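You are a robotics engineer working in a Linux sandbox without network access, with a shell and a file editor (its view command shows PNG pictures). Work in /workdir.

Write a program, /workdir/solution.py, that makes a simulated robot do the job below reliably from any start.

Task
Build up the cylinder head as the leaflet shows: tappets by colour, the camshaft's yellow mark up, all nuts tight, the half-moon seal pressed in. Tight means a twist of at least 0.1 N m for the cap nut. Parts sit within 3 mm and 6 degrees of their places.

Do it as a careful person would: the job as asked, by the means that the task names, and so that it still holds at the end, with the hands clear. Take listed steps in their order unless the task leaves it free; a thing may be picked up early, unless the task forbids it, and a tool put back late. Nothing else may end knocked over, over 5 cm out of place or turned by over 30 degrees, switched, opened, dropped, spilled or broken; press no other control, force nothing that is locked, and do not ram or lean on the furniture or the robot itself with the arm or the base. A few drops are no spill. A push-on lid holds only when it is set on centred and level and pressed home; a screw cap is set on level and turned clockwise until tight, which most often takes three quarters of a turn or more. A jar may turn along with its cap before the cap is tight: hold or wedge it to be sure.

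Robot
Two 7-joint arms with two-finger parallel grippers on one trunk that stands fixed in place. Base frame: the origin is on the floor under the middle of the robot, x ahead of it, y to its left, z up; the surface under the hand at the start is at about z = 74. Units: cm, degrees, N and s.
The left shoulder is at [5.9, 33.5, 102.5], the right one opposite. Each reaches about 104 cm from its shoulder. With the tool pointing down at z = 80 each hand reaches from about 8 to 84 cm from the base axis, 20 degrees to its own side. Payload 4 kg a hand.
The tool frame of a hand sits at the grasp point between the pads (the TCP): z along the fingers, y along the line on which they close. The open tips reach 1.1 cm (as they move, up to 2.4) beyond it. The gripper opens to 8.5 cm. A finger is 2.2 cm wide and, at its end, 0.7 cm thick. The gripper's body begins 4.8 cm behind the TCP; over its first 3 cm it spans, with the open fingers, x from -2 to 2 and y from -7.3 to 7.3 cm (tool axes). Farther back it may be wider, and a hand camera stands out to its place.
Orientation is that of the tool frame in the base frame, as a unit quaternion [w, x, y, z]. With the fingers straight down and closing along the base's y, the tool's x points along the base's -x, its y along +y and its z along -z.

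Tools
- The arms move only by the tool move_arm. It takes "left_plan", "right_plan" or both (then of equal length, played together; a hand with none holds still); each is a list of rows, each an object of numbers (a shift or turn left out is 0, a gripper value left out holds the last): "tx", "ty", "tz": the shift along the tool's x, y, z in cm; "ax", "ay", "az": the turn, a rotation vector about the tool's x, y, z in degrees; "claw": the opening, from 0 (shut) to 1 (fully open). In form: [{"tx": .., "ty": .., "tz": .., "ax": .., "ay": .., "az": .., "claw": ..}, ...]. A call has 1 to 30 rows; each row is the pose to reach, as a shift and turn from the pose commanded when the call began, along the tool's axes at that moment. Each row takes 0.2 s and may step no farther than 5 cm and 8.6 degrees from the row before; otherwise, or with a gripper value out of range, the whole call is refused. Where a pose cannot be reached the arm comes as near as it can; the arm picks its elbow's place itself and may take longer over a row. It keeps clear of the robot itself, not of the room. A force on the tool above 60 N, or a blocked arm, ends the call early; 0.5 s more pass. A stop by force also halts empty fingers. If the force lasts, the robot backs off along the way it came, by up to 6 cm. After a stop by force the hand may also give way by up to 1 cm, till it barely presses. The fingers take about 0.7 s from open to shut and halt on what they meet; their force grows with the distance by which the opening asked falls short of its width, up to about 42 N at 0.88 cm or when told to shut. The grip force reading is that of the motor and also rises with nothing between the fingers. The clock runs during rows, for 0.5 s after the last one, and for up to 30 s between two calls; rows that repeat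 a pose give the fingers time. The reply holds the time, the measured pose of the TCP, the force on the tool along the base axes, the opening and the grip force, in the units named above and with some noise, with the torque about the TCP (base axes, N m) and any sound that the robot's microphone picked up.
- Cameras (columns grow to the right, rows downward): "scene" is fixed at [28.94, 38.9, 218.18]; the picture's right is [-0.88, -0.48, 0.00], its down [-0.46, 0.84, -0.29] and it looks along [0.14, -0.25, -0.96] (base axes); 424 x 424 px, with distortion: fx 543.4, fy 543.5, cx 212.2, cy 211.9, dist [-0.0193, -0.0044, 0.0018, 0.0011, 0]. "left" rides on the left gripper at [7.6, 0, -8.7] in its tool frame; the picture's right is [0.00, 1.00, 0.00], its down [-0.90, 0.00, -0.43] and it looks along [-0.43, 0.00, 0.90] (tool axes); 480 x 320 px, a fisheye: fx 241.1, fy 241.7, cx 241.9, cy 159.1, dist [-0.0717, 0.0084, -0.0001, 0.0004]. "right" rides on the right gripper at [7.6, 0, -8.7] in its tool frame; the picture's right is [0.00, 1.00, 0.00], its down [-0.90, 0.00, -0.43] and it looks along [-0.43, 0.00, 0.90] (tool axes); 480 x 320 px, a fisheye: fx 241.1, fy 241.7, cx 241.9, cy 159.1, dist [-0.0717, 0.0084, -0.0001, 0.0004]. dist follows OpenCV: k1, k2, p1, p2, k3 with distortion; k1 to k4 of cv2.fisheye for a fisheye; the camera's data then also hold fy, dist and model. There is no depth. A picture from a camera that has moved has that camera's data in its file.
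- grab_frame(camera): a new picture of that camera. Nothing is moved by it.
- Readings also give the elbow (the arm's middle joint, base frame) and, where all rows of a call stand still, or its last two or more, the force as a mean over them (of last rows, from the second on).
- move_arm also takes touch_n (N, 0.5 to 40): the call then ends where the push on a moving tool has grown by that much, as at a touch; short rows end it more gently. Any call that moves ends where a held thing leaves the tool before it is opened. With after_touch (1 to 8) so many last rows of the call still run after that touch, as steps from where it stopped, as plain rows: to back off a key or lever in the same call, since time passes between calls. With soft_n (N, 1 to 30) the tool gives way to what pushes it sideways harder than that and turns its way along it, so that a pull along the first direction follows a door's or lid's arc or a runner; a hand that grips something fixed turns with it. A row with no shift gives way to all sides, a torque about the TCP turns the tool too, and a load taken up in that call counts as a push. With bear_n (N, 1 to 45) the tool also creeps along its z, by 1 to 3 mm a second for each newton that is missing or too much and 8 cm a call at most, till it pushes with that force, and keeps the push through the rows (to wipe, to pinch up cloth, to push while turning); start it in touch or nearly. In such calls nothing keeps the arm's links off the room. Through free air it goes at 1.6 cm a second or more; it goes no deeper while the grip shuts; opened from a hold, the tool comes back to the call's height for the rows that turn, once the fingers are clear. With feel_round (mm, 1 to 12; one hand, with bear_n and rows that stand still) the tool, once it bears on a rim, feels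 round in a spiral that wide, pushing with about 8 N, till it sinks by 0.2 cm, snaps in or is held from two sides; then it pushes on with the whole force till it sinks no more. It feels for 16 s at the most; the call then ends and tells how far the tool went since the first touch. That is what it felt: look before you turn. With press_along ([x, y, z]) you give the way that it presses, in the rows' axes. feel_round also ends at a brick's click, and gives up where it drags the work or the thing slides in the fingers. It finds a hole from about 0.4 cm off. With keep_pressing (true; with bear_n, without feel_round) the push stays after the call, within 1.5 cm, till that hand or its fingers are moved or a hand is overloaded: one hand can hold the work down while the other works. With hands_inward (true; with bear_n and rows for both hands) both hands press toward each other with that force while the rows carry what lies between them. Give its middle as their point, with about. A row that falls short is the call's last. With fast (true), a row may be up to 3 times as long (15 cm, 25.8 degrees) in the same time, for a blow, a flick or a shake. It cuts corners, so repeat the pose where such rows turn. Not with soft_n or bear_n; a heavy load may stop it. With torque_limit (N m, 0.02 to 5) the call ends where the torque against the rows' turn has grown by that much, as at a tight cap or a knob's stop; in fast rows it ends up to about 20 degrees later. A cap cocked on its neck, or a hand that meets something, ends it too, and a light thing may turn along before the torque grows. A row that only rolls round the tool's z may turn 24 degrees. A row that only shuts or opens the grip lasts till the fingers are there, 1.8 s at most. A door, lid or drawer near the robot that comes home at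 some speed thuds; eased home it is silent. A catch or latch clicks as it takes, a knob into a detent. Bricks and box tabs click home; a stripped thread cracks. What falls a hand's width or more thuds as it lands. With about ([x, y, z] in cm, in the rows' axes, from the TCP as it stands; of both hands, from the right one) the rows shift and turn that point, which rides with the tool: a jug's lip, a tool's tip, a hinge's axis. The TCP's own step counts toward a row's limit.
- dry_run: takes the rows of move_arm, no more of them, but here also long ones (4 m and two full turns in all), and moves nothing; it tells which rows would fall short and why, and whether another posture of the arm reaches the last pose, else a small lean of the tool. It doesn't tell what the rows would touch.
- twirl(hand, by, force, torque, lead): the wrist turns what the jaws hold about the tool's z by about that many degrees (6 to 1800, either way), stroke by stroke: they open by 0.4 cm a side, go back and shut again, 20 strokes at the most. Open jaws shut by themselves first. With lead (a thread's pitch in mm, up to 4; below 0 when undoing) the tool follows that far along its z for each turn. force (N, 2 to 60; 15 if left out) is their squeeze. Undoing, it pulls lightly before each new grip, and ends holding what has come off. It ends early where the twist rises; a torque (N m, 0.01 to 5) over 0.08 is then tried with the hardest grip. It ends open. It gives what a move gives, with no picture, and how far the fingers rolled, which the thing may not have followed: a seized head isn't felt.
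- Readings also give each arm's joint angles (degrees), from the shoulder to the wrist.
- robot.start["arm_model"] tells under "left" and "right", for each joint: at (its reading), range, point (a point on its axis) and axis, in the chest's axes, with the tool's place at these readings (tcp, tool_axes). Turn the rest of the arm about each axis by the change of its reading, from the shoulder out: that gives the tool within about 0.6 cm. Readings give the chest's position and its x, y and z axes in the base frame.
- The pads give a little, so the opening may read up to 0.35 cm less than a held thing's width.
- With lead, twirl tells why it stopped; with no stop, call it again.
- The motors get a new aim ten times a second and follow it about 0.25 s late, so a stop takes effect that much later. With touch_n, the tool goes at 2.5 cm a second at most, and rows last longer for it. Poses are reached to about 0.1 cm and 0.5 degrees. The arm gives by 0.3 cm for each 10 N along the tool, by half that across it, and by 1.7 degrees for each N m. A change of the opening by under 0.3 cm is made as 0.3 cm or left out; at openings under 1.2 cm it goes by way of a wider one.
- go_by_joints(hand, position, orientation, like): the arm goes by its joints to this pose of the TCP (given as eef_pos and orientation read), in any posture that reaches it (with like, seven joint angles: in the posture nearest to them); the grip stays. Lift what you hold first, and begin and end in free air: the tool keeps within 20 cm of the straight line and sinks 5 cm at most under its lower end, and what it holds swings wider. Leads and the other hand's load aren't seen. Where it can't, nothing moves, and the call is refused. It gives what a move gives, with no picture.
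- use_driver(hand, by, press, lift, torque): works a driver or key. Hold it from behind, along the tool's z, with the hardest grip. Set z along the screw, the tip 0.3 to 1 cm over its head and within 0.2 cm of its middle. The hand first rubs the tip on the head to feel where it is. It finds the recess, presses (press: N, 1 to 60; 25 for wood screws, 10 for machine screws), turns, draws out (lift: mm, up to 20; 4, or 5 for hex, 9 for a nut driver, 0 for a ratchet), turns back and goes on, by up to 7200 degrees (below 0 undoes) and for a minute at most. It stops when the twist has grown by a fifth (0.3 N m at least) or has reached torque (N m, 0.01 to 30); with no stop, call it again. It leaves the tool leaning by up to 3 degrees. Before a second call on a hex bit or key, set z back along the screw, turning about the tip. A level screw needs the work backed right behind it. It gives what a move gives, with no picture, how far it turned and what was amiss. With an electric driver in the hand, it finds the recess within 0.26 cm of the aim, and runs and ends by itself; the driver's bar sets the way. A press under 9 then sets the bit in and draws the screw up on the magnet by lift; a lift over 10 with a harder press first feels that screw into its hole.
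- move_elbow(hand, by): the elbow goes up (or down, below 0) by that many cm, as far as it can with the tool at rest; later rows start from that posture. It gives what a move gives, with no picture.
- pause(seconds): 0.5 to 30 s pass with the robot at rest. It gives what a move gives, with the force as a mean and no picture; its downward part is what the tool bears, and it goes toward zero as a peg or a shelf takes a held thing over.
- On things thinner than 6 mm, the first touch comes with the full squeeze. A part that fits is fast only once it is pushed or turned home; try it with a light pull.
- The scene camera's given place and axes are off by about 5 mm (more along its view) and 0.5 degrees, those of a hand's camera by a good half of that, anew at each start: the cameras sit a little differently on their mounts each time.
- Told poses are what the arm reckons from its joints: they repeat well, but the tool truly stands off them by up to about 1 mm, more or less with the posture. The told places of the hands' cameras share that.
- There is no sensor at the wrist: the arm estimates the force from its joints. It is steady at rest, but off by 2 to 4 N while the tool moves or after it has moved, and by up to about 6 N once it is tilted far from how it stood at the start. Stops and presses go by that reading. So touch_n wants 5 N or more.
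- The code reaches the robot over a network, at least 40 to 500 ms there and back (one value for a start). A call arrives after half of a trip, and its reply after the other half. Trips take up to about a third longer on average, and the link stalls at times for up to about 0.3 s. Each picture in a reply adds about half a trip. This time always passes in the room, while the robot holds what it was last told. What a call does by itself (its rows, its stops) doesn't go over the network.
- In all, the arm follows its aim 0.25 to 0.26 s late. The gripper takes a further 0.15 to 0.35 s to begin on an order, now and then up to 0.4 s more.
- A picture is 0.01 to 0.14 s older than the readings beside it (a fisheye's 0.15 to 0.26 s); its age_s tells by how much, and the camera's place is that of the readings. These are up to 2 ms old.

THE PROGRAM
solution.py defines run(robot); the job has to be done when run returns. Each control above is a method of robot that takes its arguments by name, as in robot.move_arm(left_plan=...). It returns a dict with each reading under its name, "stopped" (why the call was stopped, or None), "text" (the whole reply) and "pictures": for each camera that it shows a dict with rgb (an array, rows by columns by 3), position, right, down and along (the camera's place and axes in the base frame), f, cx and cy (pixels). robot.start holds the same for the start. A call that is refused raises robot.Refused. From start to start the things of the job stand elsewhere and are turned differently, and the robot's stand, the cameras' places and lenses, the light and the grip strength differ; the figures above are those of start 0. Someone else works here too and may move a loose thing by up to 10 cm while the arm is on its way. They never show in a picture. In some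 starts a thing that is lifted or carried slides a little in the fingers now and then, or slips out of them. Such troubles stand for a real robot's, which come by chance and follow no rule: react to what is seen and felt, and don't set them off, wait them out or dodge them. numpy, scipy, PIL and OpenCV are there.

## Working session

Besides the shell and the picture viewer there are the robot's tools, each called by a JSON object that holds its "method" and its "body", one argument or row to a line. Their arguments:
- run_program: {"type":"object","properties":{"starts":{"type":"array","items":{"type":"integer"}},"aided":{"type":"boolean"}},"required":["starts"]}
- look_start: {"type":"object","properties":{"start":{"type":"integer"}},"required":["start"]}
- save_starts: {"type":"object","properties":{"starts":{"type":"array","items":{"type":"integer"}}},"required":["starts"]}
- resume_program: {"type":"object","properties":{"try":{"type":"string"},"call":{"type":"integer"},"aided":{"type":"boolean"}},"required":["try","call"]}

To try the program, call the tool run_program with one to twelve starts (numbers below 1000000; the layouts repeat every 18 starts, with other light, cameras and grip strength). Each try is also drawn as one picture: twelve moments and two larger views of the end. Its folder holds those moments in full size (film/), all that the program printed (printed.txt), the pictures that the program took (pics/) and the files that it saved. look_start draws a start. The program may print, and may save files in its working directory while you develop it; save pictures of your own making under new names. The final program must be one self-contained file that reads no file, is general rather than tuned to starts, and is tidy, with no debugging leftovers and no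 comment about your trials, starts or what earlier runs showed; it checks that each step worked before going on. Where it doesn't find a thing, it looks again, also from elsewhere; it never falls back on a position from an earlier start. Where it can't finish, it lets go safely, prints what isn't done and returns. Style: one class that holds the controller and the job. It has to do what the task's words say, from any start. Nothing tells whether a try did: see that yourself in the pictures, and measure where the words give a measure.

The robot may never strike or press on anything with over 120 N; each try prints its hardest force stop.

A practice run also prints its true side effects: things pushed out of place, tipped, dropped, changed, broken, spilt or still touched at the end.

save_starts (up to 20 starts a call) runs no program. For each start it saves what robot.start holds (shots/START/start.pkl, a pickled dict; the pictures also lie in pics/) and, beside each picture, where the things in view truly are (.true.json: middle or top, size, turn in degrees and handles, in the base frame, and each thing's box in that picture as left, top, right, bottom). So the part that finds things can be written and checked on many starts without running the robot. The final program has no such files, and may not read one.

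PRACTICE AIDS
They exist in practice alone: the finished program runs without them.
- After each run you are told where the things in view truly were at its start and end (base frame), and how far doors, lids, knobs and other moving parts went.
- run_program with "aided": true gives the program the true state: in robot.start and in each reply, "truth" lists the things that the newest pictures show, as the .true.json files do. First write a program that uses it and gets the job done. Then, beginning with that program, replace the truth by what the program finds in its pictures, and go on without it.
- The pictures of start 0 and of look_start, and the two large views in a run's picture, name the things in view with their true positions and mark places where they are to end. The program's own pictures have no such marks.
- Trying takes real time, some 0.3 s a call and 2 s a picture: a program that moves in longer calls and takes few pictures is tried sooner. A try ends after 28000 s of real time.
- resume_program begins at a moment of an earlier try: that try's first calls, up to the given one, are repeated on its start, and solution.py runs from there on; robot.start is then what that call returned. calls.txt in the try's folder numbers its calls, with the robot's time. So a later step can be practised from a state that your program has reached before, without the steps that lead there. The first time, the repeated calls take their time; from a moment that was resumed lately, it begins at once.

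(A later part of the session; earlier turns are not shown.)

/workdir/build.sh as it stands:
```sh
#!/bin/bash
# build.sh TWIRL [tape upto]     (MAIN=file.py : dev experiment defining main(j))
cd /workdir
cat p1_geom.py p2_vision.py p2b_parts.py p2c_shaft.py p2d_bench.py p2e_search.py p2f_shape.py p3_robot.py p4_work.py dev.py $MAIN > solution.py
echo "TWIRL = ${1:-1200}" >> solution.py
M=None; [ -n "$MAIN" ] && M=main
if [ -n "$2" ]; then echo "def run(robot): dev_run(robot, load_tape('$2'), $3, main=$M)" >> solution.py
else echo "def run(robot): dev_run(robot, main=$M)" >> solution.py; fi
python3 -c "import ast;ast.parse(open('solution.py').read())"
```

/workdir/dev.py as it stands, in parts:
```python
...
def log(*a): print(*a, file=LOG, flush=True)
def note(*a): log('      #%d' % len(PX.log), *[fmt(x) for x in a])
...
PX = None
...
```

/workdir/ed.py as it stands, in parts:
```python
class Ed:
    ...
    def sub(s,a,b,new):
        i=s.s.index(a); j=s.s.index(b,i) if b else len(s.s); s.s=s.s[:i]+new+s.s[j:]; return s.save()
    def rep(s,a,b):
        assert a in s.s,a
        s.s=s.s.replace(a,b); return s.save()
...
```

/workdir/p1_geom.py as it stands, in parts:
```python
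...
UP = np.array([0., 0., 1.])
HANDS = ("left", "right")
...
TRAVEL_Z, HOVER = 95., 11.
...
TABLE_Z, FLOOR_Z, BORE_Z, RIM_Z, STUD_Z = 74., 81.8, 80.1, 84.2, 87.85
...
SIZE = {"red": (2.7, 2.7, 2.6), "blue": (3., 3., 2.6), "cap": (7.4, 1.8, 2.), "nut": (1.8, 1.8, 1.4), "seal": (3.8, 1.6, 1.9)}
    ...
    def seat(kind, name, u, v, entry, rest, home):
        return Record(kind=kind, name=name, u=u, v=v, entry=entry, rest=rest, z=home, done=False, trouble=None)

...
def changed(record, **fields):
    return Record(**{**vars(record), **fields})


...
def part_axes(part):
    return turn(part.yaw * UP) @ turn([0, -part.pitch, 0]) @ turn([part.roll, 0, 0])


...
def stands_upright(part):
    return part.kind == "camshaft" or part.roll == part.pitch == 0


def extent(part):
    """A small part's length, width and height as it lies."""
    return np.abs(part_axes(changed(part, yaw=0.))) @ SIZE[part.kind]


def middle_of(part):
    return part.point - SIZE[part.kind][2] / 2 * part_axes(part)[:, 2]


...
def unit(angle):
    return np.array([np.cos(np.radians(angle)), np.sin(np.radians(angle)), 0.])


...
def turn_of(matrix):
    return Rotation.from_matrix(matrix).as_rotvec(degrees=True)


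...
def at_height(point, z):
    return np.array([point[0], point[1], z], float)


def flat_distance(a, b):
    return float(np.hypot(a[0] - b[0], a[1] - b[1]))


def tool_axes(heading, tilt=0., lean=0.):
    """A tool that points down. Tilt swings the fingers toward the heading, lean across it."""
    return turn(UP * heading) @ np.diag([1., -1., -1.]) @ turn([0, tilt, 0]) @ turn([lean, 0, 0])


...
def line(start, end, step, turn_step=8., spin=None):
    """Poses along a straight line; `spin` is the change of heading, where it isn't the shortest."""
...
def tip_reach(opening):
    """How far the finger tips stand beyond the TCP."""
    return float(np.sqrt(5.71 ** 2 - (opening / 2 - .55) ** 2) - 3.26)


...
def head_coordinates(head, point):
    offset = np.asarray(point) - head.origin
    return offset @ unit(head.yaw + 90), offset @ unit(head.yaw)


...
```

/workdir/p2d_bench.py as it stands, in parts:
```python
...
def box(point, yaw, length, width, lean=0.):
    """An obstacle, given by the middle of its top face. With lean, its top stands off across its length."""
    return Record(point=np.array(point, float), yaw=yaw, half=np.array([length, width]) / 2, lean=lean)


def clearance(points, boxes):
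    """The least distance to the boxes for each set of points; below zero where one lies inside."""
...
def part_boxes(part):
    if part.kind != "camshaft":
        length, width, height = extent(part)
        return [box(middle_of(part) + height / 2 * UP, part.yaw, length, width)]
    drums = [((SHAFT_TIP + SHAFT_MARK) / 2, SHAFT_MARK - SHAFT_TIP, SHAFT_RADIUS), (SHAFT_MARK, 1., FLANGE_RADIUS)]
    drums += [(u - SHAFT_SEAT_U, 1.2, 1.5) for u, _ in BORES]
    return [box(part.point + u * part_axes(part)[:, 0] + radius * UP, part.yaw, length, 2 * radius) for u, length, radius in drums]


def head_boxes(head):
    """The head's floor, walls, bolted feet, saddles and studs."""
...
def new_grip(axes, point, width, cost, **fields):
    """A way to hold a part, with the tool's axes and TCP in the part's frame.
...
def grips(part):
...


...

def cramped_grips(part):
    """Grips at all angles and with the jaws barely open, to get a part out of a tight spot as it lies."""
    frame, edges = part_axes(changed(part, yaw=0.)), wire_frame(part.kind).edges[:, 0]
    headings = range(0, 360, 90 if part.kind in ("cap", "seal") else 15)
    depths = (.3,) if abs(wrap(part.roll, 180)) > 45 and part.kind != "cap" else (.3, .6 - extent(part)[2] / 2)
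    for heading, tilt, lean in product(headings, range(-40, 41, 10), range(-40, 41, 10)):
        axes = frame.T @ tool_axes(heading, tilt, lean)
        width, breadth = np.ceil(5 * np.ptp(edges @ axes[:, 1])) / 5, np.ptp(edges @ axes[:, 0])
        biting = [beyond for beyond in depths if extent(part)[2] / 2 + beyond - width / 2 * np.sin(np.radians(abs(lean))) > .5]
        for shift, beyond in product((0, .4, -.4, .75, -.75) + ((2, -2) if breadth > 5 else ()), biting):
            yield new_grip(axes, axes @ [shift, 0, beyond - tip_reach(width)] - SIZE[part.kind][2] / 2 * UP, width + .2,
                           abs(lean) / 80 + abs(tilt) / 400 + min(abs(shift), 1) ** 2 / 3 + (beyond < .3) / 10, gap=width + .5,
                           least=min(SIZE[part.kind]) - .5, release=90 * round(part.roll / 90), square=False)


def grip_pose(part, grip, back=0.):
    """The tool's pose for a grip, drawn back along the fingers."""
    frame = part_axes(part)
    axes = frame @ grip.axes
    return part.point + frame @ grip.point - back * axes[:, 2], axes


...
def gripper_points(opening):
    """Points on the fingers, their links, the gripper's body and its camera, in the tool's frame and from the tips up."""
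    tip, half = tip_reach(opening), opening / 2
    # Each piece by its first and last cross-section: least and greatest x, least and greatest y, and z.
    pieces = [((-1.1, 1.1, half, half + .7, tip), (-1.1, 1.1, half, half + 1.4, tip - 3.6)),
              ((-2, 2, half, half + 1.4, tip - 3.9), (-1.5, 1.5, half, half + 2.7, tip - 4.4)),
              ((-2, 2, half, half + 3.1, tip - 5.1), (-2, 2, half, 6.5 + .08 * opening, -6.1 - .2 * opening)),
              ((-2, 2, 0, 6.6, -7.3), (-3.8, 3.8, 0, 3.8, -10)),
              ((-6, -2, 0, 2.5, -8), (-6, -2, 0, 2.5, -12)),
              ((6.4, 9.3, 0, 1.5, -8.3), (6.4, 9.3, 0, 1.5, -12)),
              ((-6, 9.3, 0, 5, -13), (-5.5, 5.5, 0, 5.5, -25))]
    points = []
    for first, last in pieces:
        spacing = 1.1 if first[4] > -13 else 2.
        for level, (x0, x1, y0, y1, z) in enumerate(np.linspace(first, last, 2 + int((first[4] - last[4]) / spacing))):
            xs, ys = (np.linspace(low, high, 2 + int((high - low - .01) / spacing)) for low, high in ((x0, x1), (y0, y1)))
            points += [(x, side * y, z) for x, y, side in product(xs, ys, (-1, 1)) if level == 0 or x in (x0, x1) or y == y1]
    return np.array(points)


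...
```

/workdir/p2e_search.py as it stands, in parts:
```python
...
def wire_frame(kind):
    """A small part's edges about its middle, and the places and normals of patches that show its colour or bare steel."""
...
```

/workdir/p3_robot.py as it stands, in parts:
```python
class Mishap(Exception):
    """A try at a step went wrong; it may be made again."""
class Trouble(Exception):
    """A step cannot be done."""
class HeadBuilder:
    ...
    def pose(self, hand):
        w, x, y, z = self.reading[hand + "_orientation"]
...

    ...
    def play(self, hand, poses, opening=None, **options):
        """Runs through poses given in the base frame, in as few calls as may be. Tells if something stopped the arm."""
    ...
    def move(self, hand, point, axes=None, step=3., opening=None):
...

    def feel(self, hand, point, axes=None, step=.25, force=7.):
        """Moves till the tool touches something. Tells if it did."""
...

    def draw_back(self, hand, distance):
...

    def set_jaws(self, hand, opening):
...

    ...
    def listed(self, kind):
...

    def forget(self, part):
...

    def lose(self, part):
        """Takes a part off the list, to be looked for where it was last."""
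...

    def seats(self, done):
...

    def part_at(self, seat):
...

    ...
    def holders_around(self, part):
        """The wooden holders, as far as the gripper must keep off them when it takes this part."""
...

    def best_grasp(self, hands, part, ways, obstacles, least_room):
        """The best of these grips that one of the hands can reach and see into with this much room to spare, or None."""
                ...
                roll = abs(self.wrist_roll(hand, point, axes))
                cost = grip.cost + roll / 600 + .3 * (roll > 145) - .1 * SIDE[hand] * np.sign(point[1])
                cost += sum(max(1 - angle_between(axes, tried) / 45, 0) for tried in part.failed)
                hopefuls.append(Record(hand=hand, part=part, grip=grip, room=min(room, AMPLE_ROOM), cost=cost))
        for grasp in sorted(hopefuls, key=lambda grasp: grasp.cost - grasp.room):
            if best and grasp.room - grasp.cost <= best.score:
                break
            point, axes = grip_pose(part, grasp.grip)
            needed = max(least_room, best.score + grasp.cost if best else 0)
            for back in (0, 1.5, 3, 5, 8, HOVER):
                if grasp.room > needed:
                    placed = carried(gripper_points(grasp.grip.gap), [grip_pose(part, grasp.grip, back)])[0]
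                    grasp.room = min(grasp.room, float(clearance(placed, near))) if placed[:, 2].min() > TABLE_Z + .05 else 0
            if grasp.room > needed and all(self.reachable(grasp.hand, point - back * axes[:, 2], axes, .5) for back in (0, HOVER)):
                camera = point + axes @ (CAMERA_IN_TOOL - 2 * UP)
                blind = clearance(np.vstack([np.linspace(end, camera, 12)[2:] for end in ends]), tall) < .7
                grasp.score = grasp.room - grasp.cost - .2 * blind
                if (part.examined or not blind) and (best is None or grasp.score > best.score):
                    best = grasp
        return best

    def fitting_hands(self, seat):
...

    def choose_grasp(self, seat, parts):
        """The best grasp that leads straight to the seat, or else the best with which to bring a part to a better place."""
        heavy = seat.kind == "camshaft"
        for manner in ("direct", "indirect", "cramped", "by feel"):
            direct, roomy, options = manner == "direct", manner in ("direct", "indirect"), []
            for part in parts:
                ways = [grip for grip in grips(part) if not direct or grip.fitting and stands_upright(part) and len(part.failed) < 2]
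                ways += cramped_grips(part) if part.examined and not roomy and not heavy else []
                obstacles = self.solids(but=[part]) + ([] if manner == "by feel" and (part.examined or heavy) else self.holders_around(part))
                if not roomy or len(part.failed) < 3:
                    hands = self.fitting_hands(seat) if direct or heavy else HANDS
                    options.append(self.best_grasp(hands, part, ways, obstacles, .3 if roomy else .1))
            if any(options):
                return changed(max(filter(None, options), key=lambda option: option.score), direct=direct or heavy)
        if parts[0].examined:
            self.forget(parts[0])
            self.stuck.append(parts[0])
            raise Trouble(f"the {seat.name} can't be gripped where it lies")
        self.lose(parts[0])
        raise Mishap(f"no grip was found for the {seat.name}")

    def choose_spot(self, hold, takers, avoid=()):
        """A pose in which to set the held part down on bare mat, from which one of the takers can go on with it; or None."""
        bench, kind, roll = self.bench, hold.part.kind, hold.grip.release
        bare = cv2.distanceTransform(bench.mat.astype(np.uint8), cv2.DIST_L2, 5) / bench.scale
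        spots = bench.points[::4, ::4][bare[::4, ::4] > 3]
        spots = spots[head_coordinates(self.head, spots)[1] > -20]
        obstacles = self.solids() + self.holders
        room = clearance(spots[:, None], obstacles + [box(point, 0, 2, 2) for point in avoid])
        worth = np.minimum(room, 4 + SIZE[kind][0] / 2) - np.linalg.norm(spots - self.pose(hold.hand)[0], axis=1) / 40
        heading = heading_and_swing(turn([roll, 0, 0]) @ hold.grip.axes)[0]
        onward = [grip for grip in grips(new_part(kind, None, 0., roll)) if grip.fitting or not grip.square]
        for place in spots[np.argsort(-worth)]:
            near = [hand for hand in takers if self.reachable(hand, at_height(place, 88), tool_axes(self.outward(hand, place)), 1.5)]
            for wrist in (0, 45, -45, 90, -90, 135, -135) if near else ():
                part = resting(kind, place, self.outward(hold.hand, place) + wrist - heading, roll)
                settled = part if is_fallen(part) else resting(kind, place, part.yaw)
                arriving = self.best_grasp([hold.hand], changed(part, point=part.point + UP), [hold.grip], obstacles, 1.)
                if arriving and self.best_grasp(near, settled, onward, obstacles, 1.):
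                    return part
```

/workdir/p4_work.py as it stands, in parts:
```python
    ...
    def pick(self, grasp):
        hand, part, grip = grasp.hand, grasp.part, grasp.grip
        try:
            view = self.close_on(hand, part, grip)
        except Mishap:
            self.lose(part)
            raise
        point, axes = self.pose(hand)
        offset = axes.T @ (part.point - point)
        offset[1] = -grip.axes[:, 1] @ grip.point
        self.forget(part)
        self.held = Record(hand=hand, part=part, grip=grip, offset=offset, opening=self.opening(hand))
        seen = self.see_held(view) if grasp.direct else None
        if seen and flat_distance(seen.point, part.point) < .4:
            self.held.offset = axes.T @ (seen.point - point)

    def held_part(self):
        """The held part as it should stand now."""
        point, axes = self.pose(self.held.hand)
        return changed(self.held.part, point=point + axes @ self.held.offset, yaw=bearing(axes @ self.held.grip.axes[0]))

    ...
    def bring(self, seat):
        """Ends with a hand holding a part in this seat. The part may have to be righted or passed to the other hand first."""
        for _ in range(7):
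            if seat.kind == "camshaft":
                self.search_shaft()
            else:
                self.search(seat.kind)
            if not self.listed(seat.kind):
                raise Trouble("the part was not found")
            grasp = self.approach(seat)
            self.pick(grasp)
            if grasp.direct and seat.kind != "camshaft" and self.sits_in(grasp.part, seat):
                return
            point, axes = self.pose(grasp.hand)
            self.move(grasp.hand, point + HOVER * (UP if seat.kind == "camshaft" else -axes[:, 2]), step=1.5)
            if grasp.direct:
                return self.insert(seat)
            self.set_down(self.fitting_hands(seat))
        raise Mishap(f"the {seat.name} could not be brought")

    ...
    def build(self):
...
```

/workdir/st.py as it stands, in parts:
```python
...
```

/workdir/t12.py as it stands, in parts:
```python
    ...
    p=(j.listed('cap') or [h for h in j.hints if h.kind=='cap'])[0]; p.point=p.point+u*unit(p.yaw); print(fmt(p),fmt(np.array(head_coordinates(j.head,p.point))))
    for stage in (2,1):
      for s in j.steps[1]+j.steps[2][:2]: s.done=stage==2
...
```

View /workdir/v/m.png

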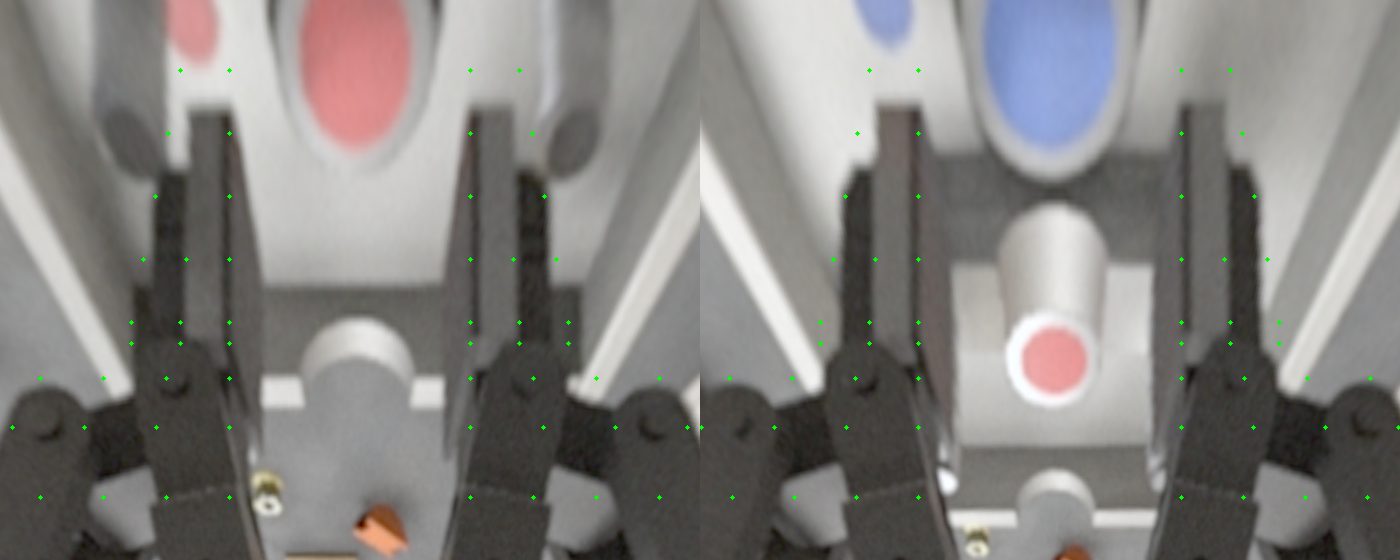

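```bash
cd /workdir && python3 - <<'E'
from ed import Ed
e=Ed('p2d_bench.py')
e.rep('''    pieces = [((-1.1, 1.1, half, half + .7, tip), (-1.1, 1.1, half, half + 1.4, tip - 3.6)),
''','''    pieces = [((-1.1, 1.1, half, half + .7, tip), (-1.1, 1.1, half, half + .7, tip - .6)),
              ((-1, 1, half + .1, half + 1.15, tip - 1), (-1, 1, half + .1, half + 1.2, tip - 3.6)),
''')
e.sub('''        width, breadth = np.ceil(5''','def grip_pose(','''        x, y, z = (edges @ axes).T
        for shift, beyond in product((0, .4, -.4, .75, -.75) + ((2, -2) if np.ptp(x) > 5 else ()), depths):
            width = np.ceil(20 * np.abs(y[(np.abs(x - shift) < 1.6) & (z < beyond + .3)]).max(initial=.75)) / 10
            if height / 2 + beyond - width / 2 * np.sin(np.radians(abs(lean))) > .5 and width < 8:
                yield new_grip(axes, axes @ [shift, 0, beyond - tip_reach(width)] - SIZE[part.kind][2] / 2 * UP, width + .2,
                               abs(lean) / 80 + abs(tilt) / 400 + min(abs(shift), 1) ** 2 / 3 + (beyond < .3) / 10, gap=width + .5,
                               least=min(SIZE[part.kind]) - .5, release=90 * round(part.roll / 90), square=False)


def dragging_grips(part):
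    """Ways to set the shut fingers on top of a part."""
    frame = part_axes(changed(part, yaw=0.))
    for heading, x, y in product(range(0, 360, 10), (0, .5, -.5, 1, -1), (0, .35, -.35, .7, -.7)):
        axes = frame.T @ tool_axes(heading)
        point = axes @ [x, y, -tip_reach(0) - extent(part)[2] / 2] - SIZE[part.kind][2] / 2 * UP
        yield new_grip(axes, point, 0., x ** 2 / 3 + y ** 2 / 1.5, gap=0.)


''')
e.rep('def cramped_grips(part):','def cramped_grips(part, leans=range(-40, 41, 10)):').rep('''range(-40, 41, 10), range(-40, 41, 10))''','range(-40, 41, 10), leans)')
e.rep('''    frame, edges = part_axes(changed(part, yaw=0.)), wire_frame(part.kind).edges[:, 0]''','''    frame, edges, height = part_axes(changed(part, yaw=0.)), wire_frame(part.kind).edges[:, 0], extent(part)[2]''').rep('.6 - extent(part)[2] / 2)','.6 - height / 2)')
e.rep('''    return [box(part.point + u * part_axes(part)[:, 0] + radius * UP, part.yaw, length, 2 * radius) for u, length, radius in drums]''',
'''    return [box(part.point + u * part_axes(part)[:, 0] + top * radius * UP, part.yaw, length, width * radius)
            for u, length, radius in drums for top, width in ((.65, 2), (1, 1.5))]''')
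e=Ed('p3_robot.py')
e.sub('    def choose_grasp(','    def choose_spot(','''    def best_drag(self, part, obstacles, least_room):
        """A way to slide a part with the finger tips to where it can be gripped with more room, or None."""
        outline = middle_of(part) + .85 * wire_frame(part.kind).edges[:, 0] @ part_axes(part).T
        ways, best = list(cramped_grips(part, leans=[0])), None
        for distance, direction in product((.7, 1.4, 2.1, 2.8), range(0, 360, 30)):
            shift = distance * unit(self.head.yaw + direction)
            if least_room < .6 and clearance(np.vstack([outline + shift / 2, outline + 1.1 * shift]), obstacles) > 0:
                onward = self.best_grasp(HANDS, changed(part, point=part.point + shift, failed=[]), ways, obstacles, least_room)
                swept = [changed(b, point=b.point - share * shift) for b in obstacles for share in (0, .5, 1)]
                drag = onward and self.best_grasp(HANDS, part, list(dragging_grips(part)), swept, .05)
                if drag:
                    best, least_room = changed(drag, shift=shift), onward.room + .1
        return best

    def grasp_in_manner(self, manner, seat, part):
        heavy, failures = part.kind == "camshaft", len(part.failed)
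        hands = self.fitting_hands(seat) if manner == "direct" or heavy else HANDS
        solids = self.solids(but=[part])
        obstacles = solids + self.holders_around(part)
        if manner == "direct" and stands_upright(part) and failures < 2:
            return self.best_grasp(hands, part, [grip for grip in grips(part) if grip.fitting], obstacles, .3)
        if manner == "indirect" and failures < 3:
            return self.best_grasp(hands, part, grips(part), obstacles, .3)
        if manner == "by feel" and heavy:
            return self.best_grasp(hands, part, grips(part), solids, 0.)
        if heavy or not part.examined:
            return None
        if manner == "cramped":
            return self.best_grasp(hands, part, grips(part) + list(cramped_grips(part)), obstacles, .15 + .1 * min(failures, 3))
        if manner == "drag" and part.kind != "seal" and failures < 5:
            return self.best_drag(part, obstacles, .25 + .1 * min(failures, 3))
        if manner == "by feel":
            return self.best_grasp(hands, part, grips(part) + list(cramped_grips(part)), solids, -.2)

    def choose_grasp(self, seat, parts):
        """The best grasp that leads straight to the seat, or else the best with which to bring a part to a better place."""
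        for manner in ("direct", "indirect", "cramped", "drag", "by feel"):
            options = list(filter(None, (self.grasp_in_manner(manner, seat, part) for part in parts)))
            if options:
                return changed(max(options, key=lambda option: option.score), manner="direct" if seat.kind == "camshaft" else manner)
        if parts[0].examined:
            self.forget(parts[0])
            self.stuck.append(parts[0])
            raise Trouble(f"the {seat.name} can't be gripped where it lies")
        self.lose(parts[0])
        raise Mishap(f"no grip was found for the {seat.name}")

''')
e.rep('''best.score + grasp.cost if best else 0)''','''best.score + grasp.cost if best else least_room)''').rep('''> TABLE_Z + .05 else 0
''','''> TABLE_Z + .05 else -1
''')
e=Ed('p4_work.py')
e.rep('if grasp.direct else None','if grasp.manner == "direct" else None').rep('if grasp.direct and seat','if grasp.manner == "direct" and seat').rep('if grasp.direct:','if grasp.manner == "direct":')
e.rep('''            self.pick(grasp)
''','''            if grasp.manner == "drag":
                self.drag(grasp)
                continue
            self.pick(grasp)
''')
e.rep('''    def held_part(self):''','''    def drag(self, grasp):
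        """Slides a part out of a corner with the shut fingers on its top."""
        hand, (point, axes) = grasp.hand, grip_pose(grasp.part, grasp.grip)
        grasp.part.failed.append(axes)
        self.lose(grasp.part)
        self.set_jaws(hand, 0.)
        self.move(hand, point + 2 * UP, axes, 2.)
        if self.feel(hand, point - .6 * UP, axes, .25, 6.) and self.pose(hand)[0][2] < point[2] + .3:
            start = self.pose(hand)
            self.play(hand, [start] * 3 + line(start, (start[0] + grasp.shift, axes), .2), bear_n=5)
        self.draw_back(hand, HOVER)

    def held_part(self):''')
E
grep -n '\.direct' p*.py; ./build.sh 1200; sed -i "s/out+='D' if r.direct else .*/out+={'drag':'G','by feel':'f'}.get(r.manner,r.manner[0].upper())/" t14.py; sed -i 's/for stage in (2,1)/for stage in (2,)/' t12.py
(OMP_NUM_THREADS=1 timeout 560 sh -c 'python3 t12.py; python3 t14.py blue,seal in,out 24; python3 t14.py cap out 24' > o1 2>&1 & OMP_NUM_THREADS=1 timeout 560 python3 t14.py nut in,out 24 > o2 2>&1; wait); cat o1 o2
```

```text
019_start47 leaflet [('[-11.86,30.2]', -104, array([22.16158075, 10.        ]))]
{cap [69.58,-16.04,76.0] yaw=85.86 followed=False} [3.04,8.94]
2 False no grip was found for the bearing cap 3 0.7s
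2 True 58,-16.04,76.0] yaw=85.86 followed=False} grip(-90,w7.6,c0.29) room=0.16 cost=0.22 score=-0.06 manner=cramped} head -4 z [0.0,0.0,-1.0] 3.9s
019_start47 leaflet [('[-11.86,30.2]', -104, array([22.16158075, 10.        ]))]
{cap [69.74,-13.84,76.0] yaw=85.86 followed=False} [5.24,8.79]
2 False no grip was found for the bearing cap 3 0.0s
2 True .74,-13.84,76.0] yaw=85.86 followed=False} grip(-90,w7.6,c0.15) room=0.28 cost=0.09 score=0.19 manner=cramped} head -4 z [0.0,0.0,-1.0] 0.7s
019_start32 leaflet [('[2.43,30.98]', -86, array([21.80414622, 10.        ]))]
{cap [68.08,-6.63,76.0] yaw=102.98} [1.5,12.19]
2 False no grip was found for the bearing cap 3 1.0s
2 True {right {cap [68.08,-6.63,76.0] yaw=102.98} grip(-90,w7.6,c0.10) room=0.7 cost=0.02 score=0.69 manner=cramped} head 13 z [0.0,0.0,-1.0] 4.7s
blue in DGCCCCDICCGCCCCGICDCCDCC [] 36s
blue out DCCICCICCDCIDCCDCCDCCDIC [] 28s
seal in f--f-ff----ff--f----ff-- [(-12.7, 3.2, 90, 7), (-13.2, -2.3, 180, 11), (-12.1, 4.6, 90, 10), (-11.4, 3.9, 90, -52), (-11.6, -2.9, 180, -9), (-12.9, 2.7, 0, -1), (-12.6, -3.9, 90, 63), (-12.3, -3.6, 90, 2), (-12.2, 2.5, 180, 7), (-11.9, -2.5, 90, 13), (-12.4, -3.2, 180, 37), (-12.2, 2.4, 0, -1), (-11.2, -4.4, 90, -42), (-12.9, 3.3, 90, -12), (-12.6, -2.9, 180, 39)] 19s
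seal out I-ff-C--CIfIDffCCCCCCI-C [(0.4, 8.6, 90, -50), (-5.0, 8.9, 90, 52), (-4.8, 9.3, 0, -54), (4.8, 7.5, 90, -3), (-5.0, 7.9, 90, 38)] 27s
cap out ICCICCI-GICIIIfGCCICCIIC [(4.8, 7.5, 90, -3)] 68s
nut in C-GCfGGfGGGGCfGGfCCfGGCC [(13.5, -2.1, 90, 50)] 250s
nut out ICCC-fC-CDCICCCIGCICCCCC [(1.7, 7.6, 90, 70), (4.8, 7.5, 90, -3)] 290s
```

```bash
cd /workdir && cat > x_drop.py <<'E'

def main(j):
    rng = np.random.default_rng(int(j.robot.start['pictures']['left']['f'] * 1000))
    dropped = set(); old = j.route; oldfit = j.fit; cur = []
    for s in j.steps[3]: s.z = s.rest
    def fit(seat): cur[:] = [seat]; oldfit(seat)
    j.fit = fit
    def route(hand, *a):
        poses = old(hand, *a); seat = cur[0] if cur else None
        if j.held and seat.name not in dropped and flat_distance(a[0], j.part_at(seat).point) < 3:
            dropped.add(seat.name)
            if rng.random() > DROP[seat.kind]: return poses
            ks = [k for k, p in enumerate(poses) if seat.kind == 'camshaft' or clearance(at_height(p[0], 0)[None], head_boxes(j.head)[:1]) < 6]
            k = max(int(rng.choice(ks)) - 3, 0)
            j.play(hand, poses[:k]); start, axes = j.pose(hand); rows = []
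            for point, target in poses[k:k + 4]:
                row = dict(zip(("tx", "ty", "tz", "ax", "ay", "az"), np.r_[axes.T @ (point - start), turn_of(axes.T @ target)].tolist())); rows.append(row)
            for row in rows: row['claw'] = min((j.held.opening + 1.) / 8.5, 1)
            j.reading = j.robot.move_arm(**{hand + '_plan': rows}); note('NOTE drop', seat.name, np.array(head_coordinates(j.head, j.pose(hand)[0])), j.pose(hand)[0][2])
            j.lose(j.held_part()); j.held = None
            raise Mishap('dropped')
        return poses
    j.route = route
    oldmo = j.make_out
    def mo(views, kind, place, radius):
        r = oldmo(views, kind, place, radius)
        N = {'red': 'exhaust tappet', 'blue': 'inlet tappet', 'cap': 'bearing cap', 'nut': 'cap nut', 'seal': 'half-moon seal', 'camshaft': 'camshaft'}[kind]
        known = [middle_of(p) for p in j.listed(kind) + [j.part_at(s) for s in j.seats(True) if s.kind == kind]]
        tr = {tuple(t['centre']): t for e in PX.log[-14:] for t in e[2].get('truth', []) if t['name'] == N and all(np.linalg.norm(k - t['centre']) > .8 for k in known)}
        uv = lambda p: np.r_[head_coordinates(j.head, p), p[2]].round(1)
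        note('TRUTH', [(uv(t['centre']), t['yaw'], t['tilt']) for t in tr.values()], r and (uv(middle_of(r)), round(r.yaw), round(r.roll), round(r.pitch), r.score))
        return r
    j.make_out = mo
    oldcomb = j.comb
    j.comb = lambda kind, places, least: oldcomb(kind, places[:5], least)
    j.build()
DROP = dict(red=.4, blue=.4, cap=.5, nut=.5, seal=.5, camshaft=.8)
E
MAIN=x_drop.py ./build.sh 60; (OMP_NUM_THREADS=1 timeout 550 python3 st.py 019_start47 338 > /dev/null 2>&1 &) ; echo ok
```

```text
ok
```

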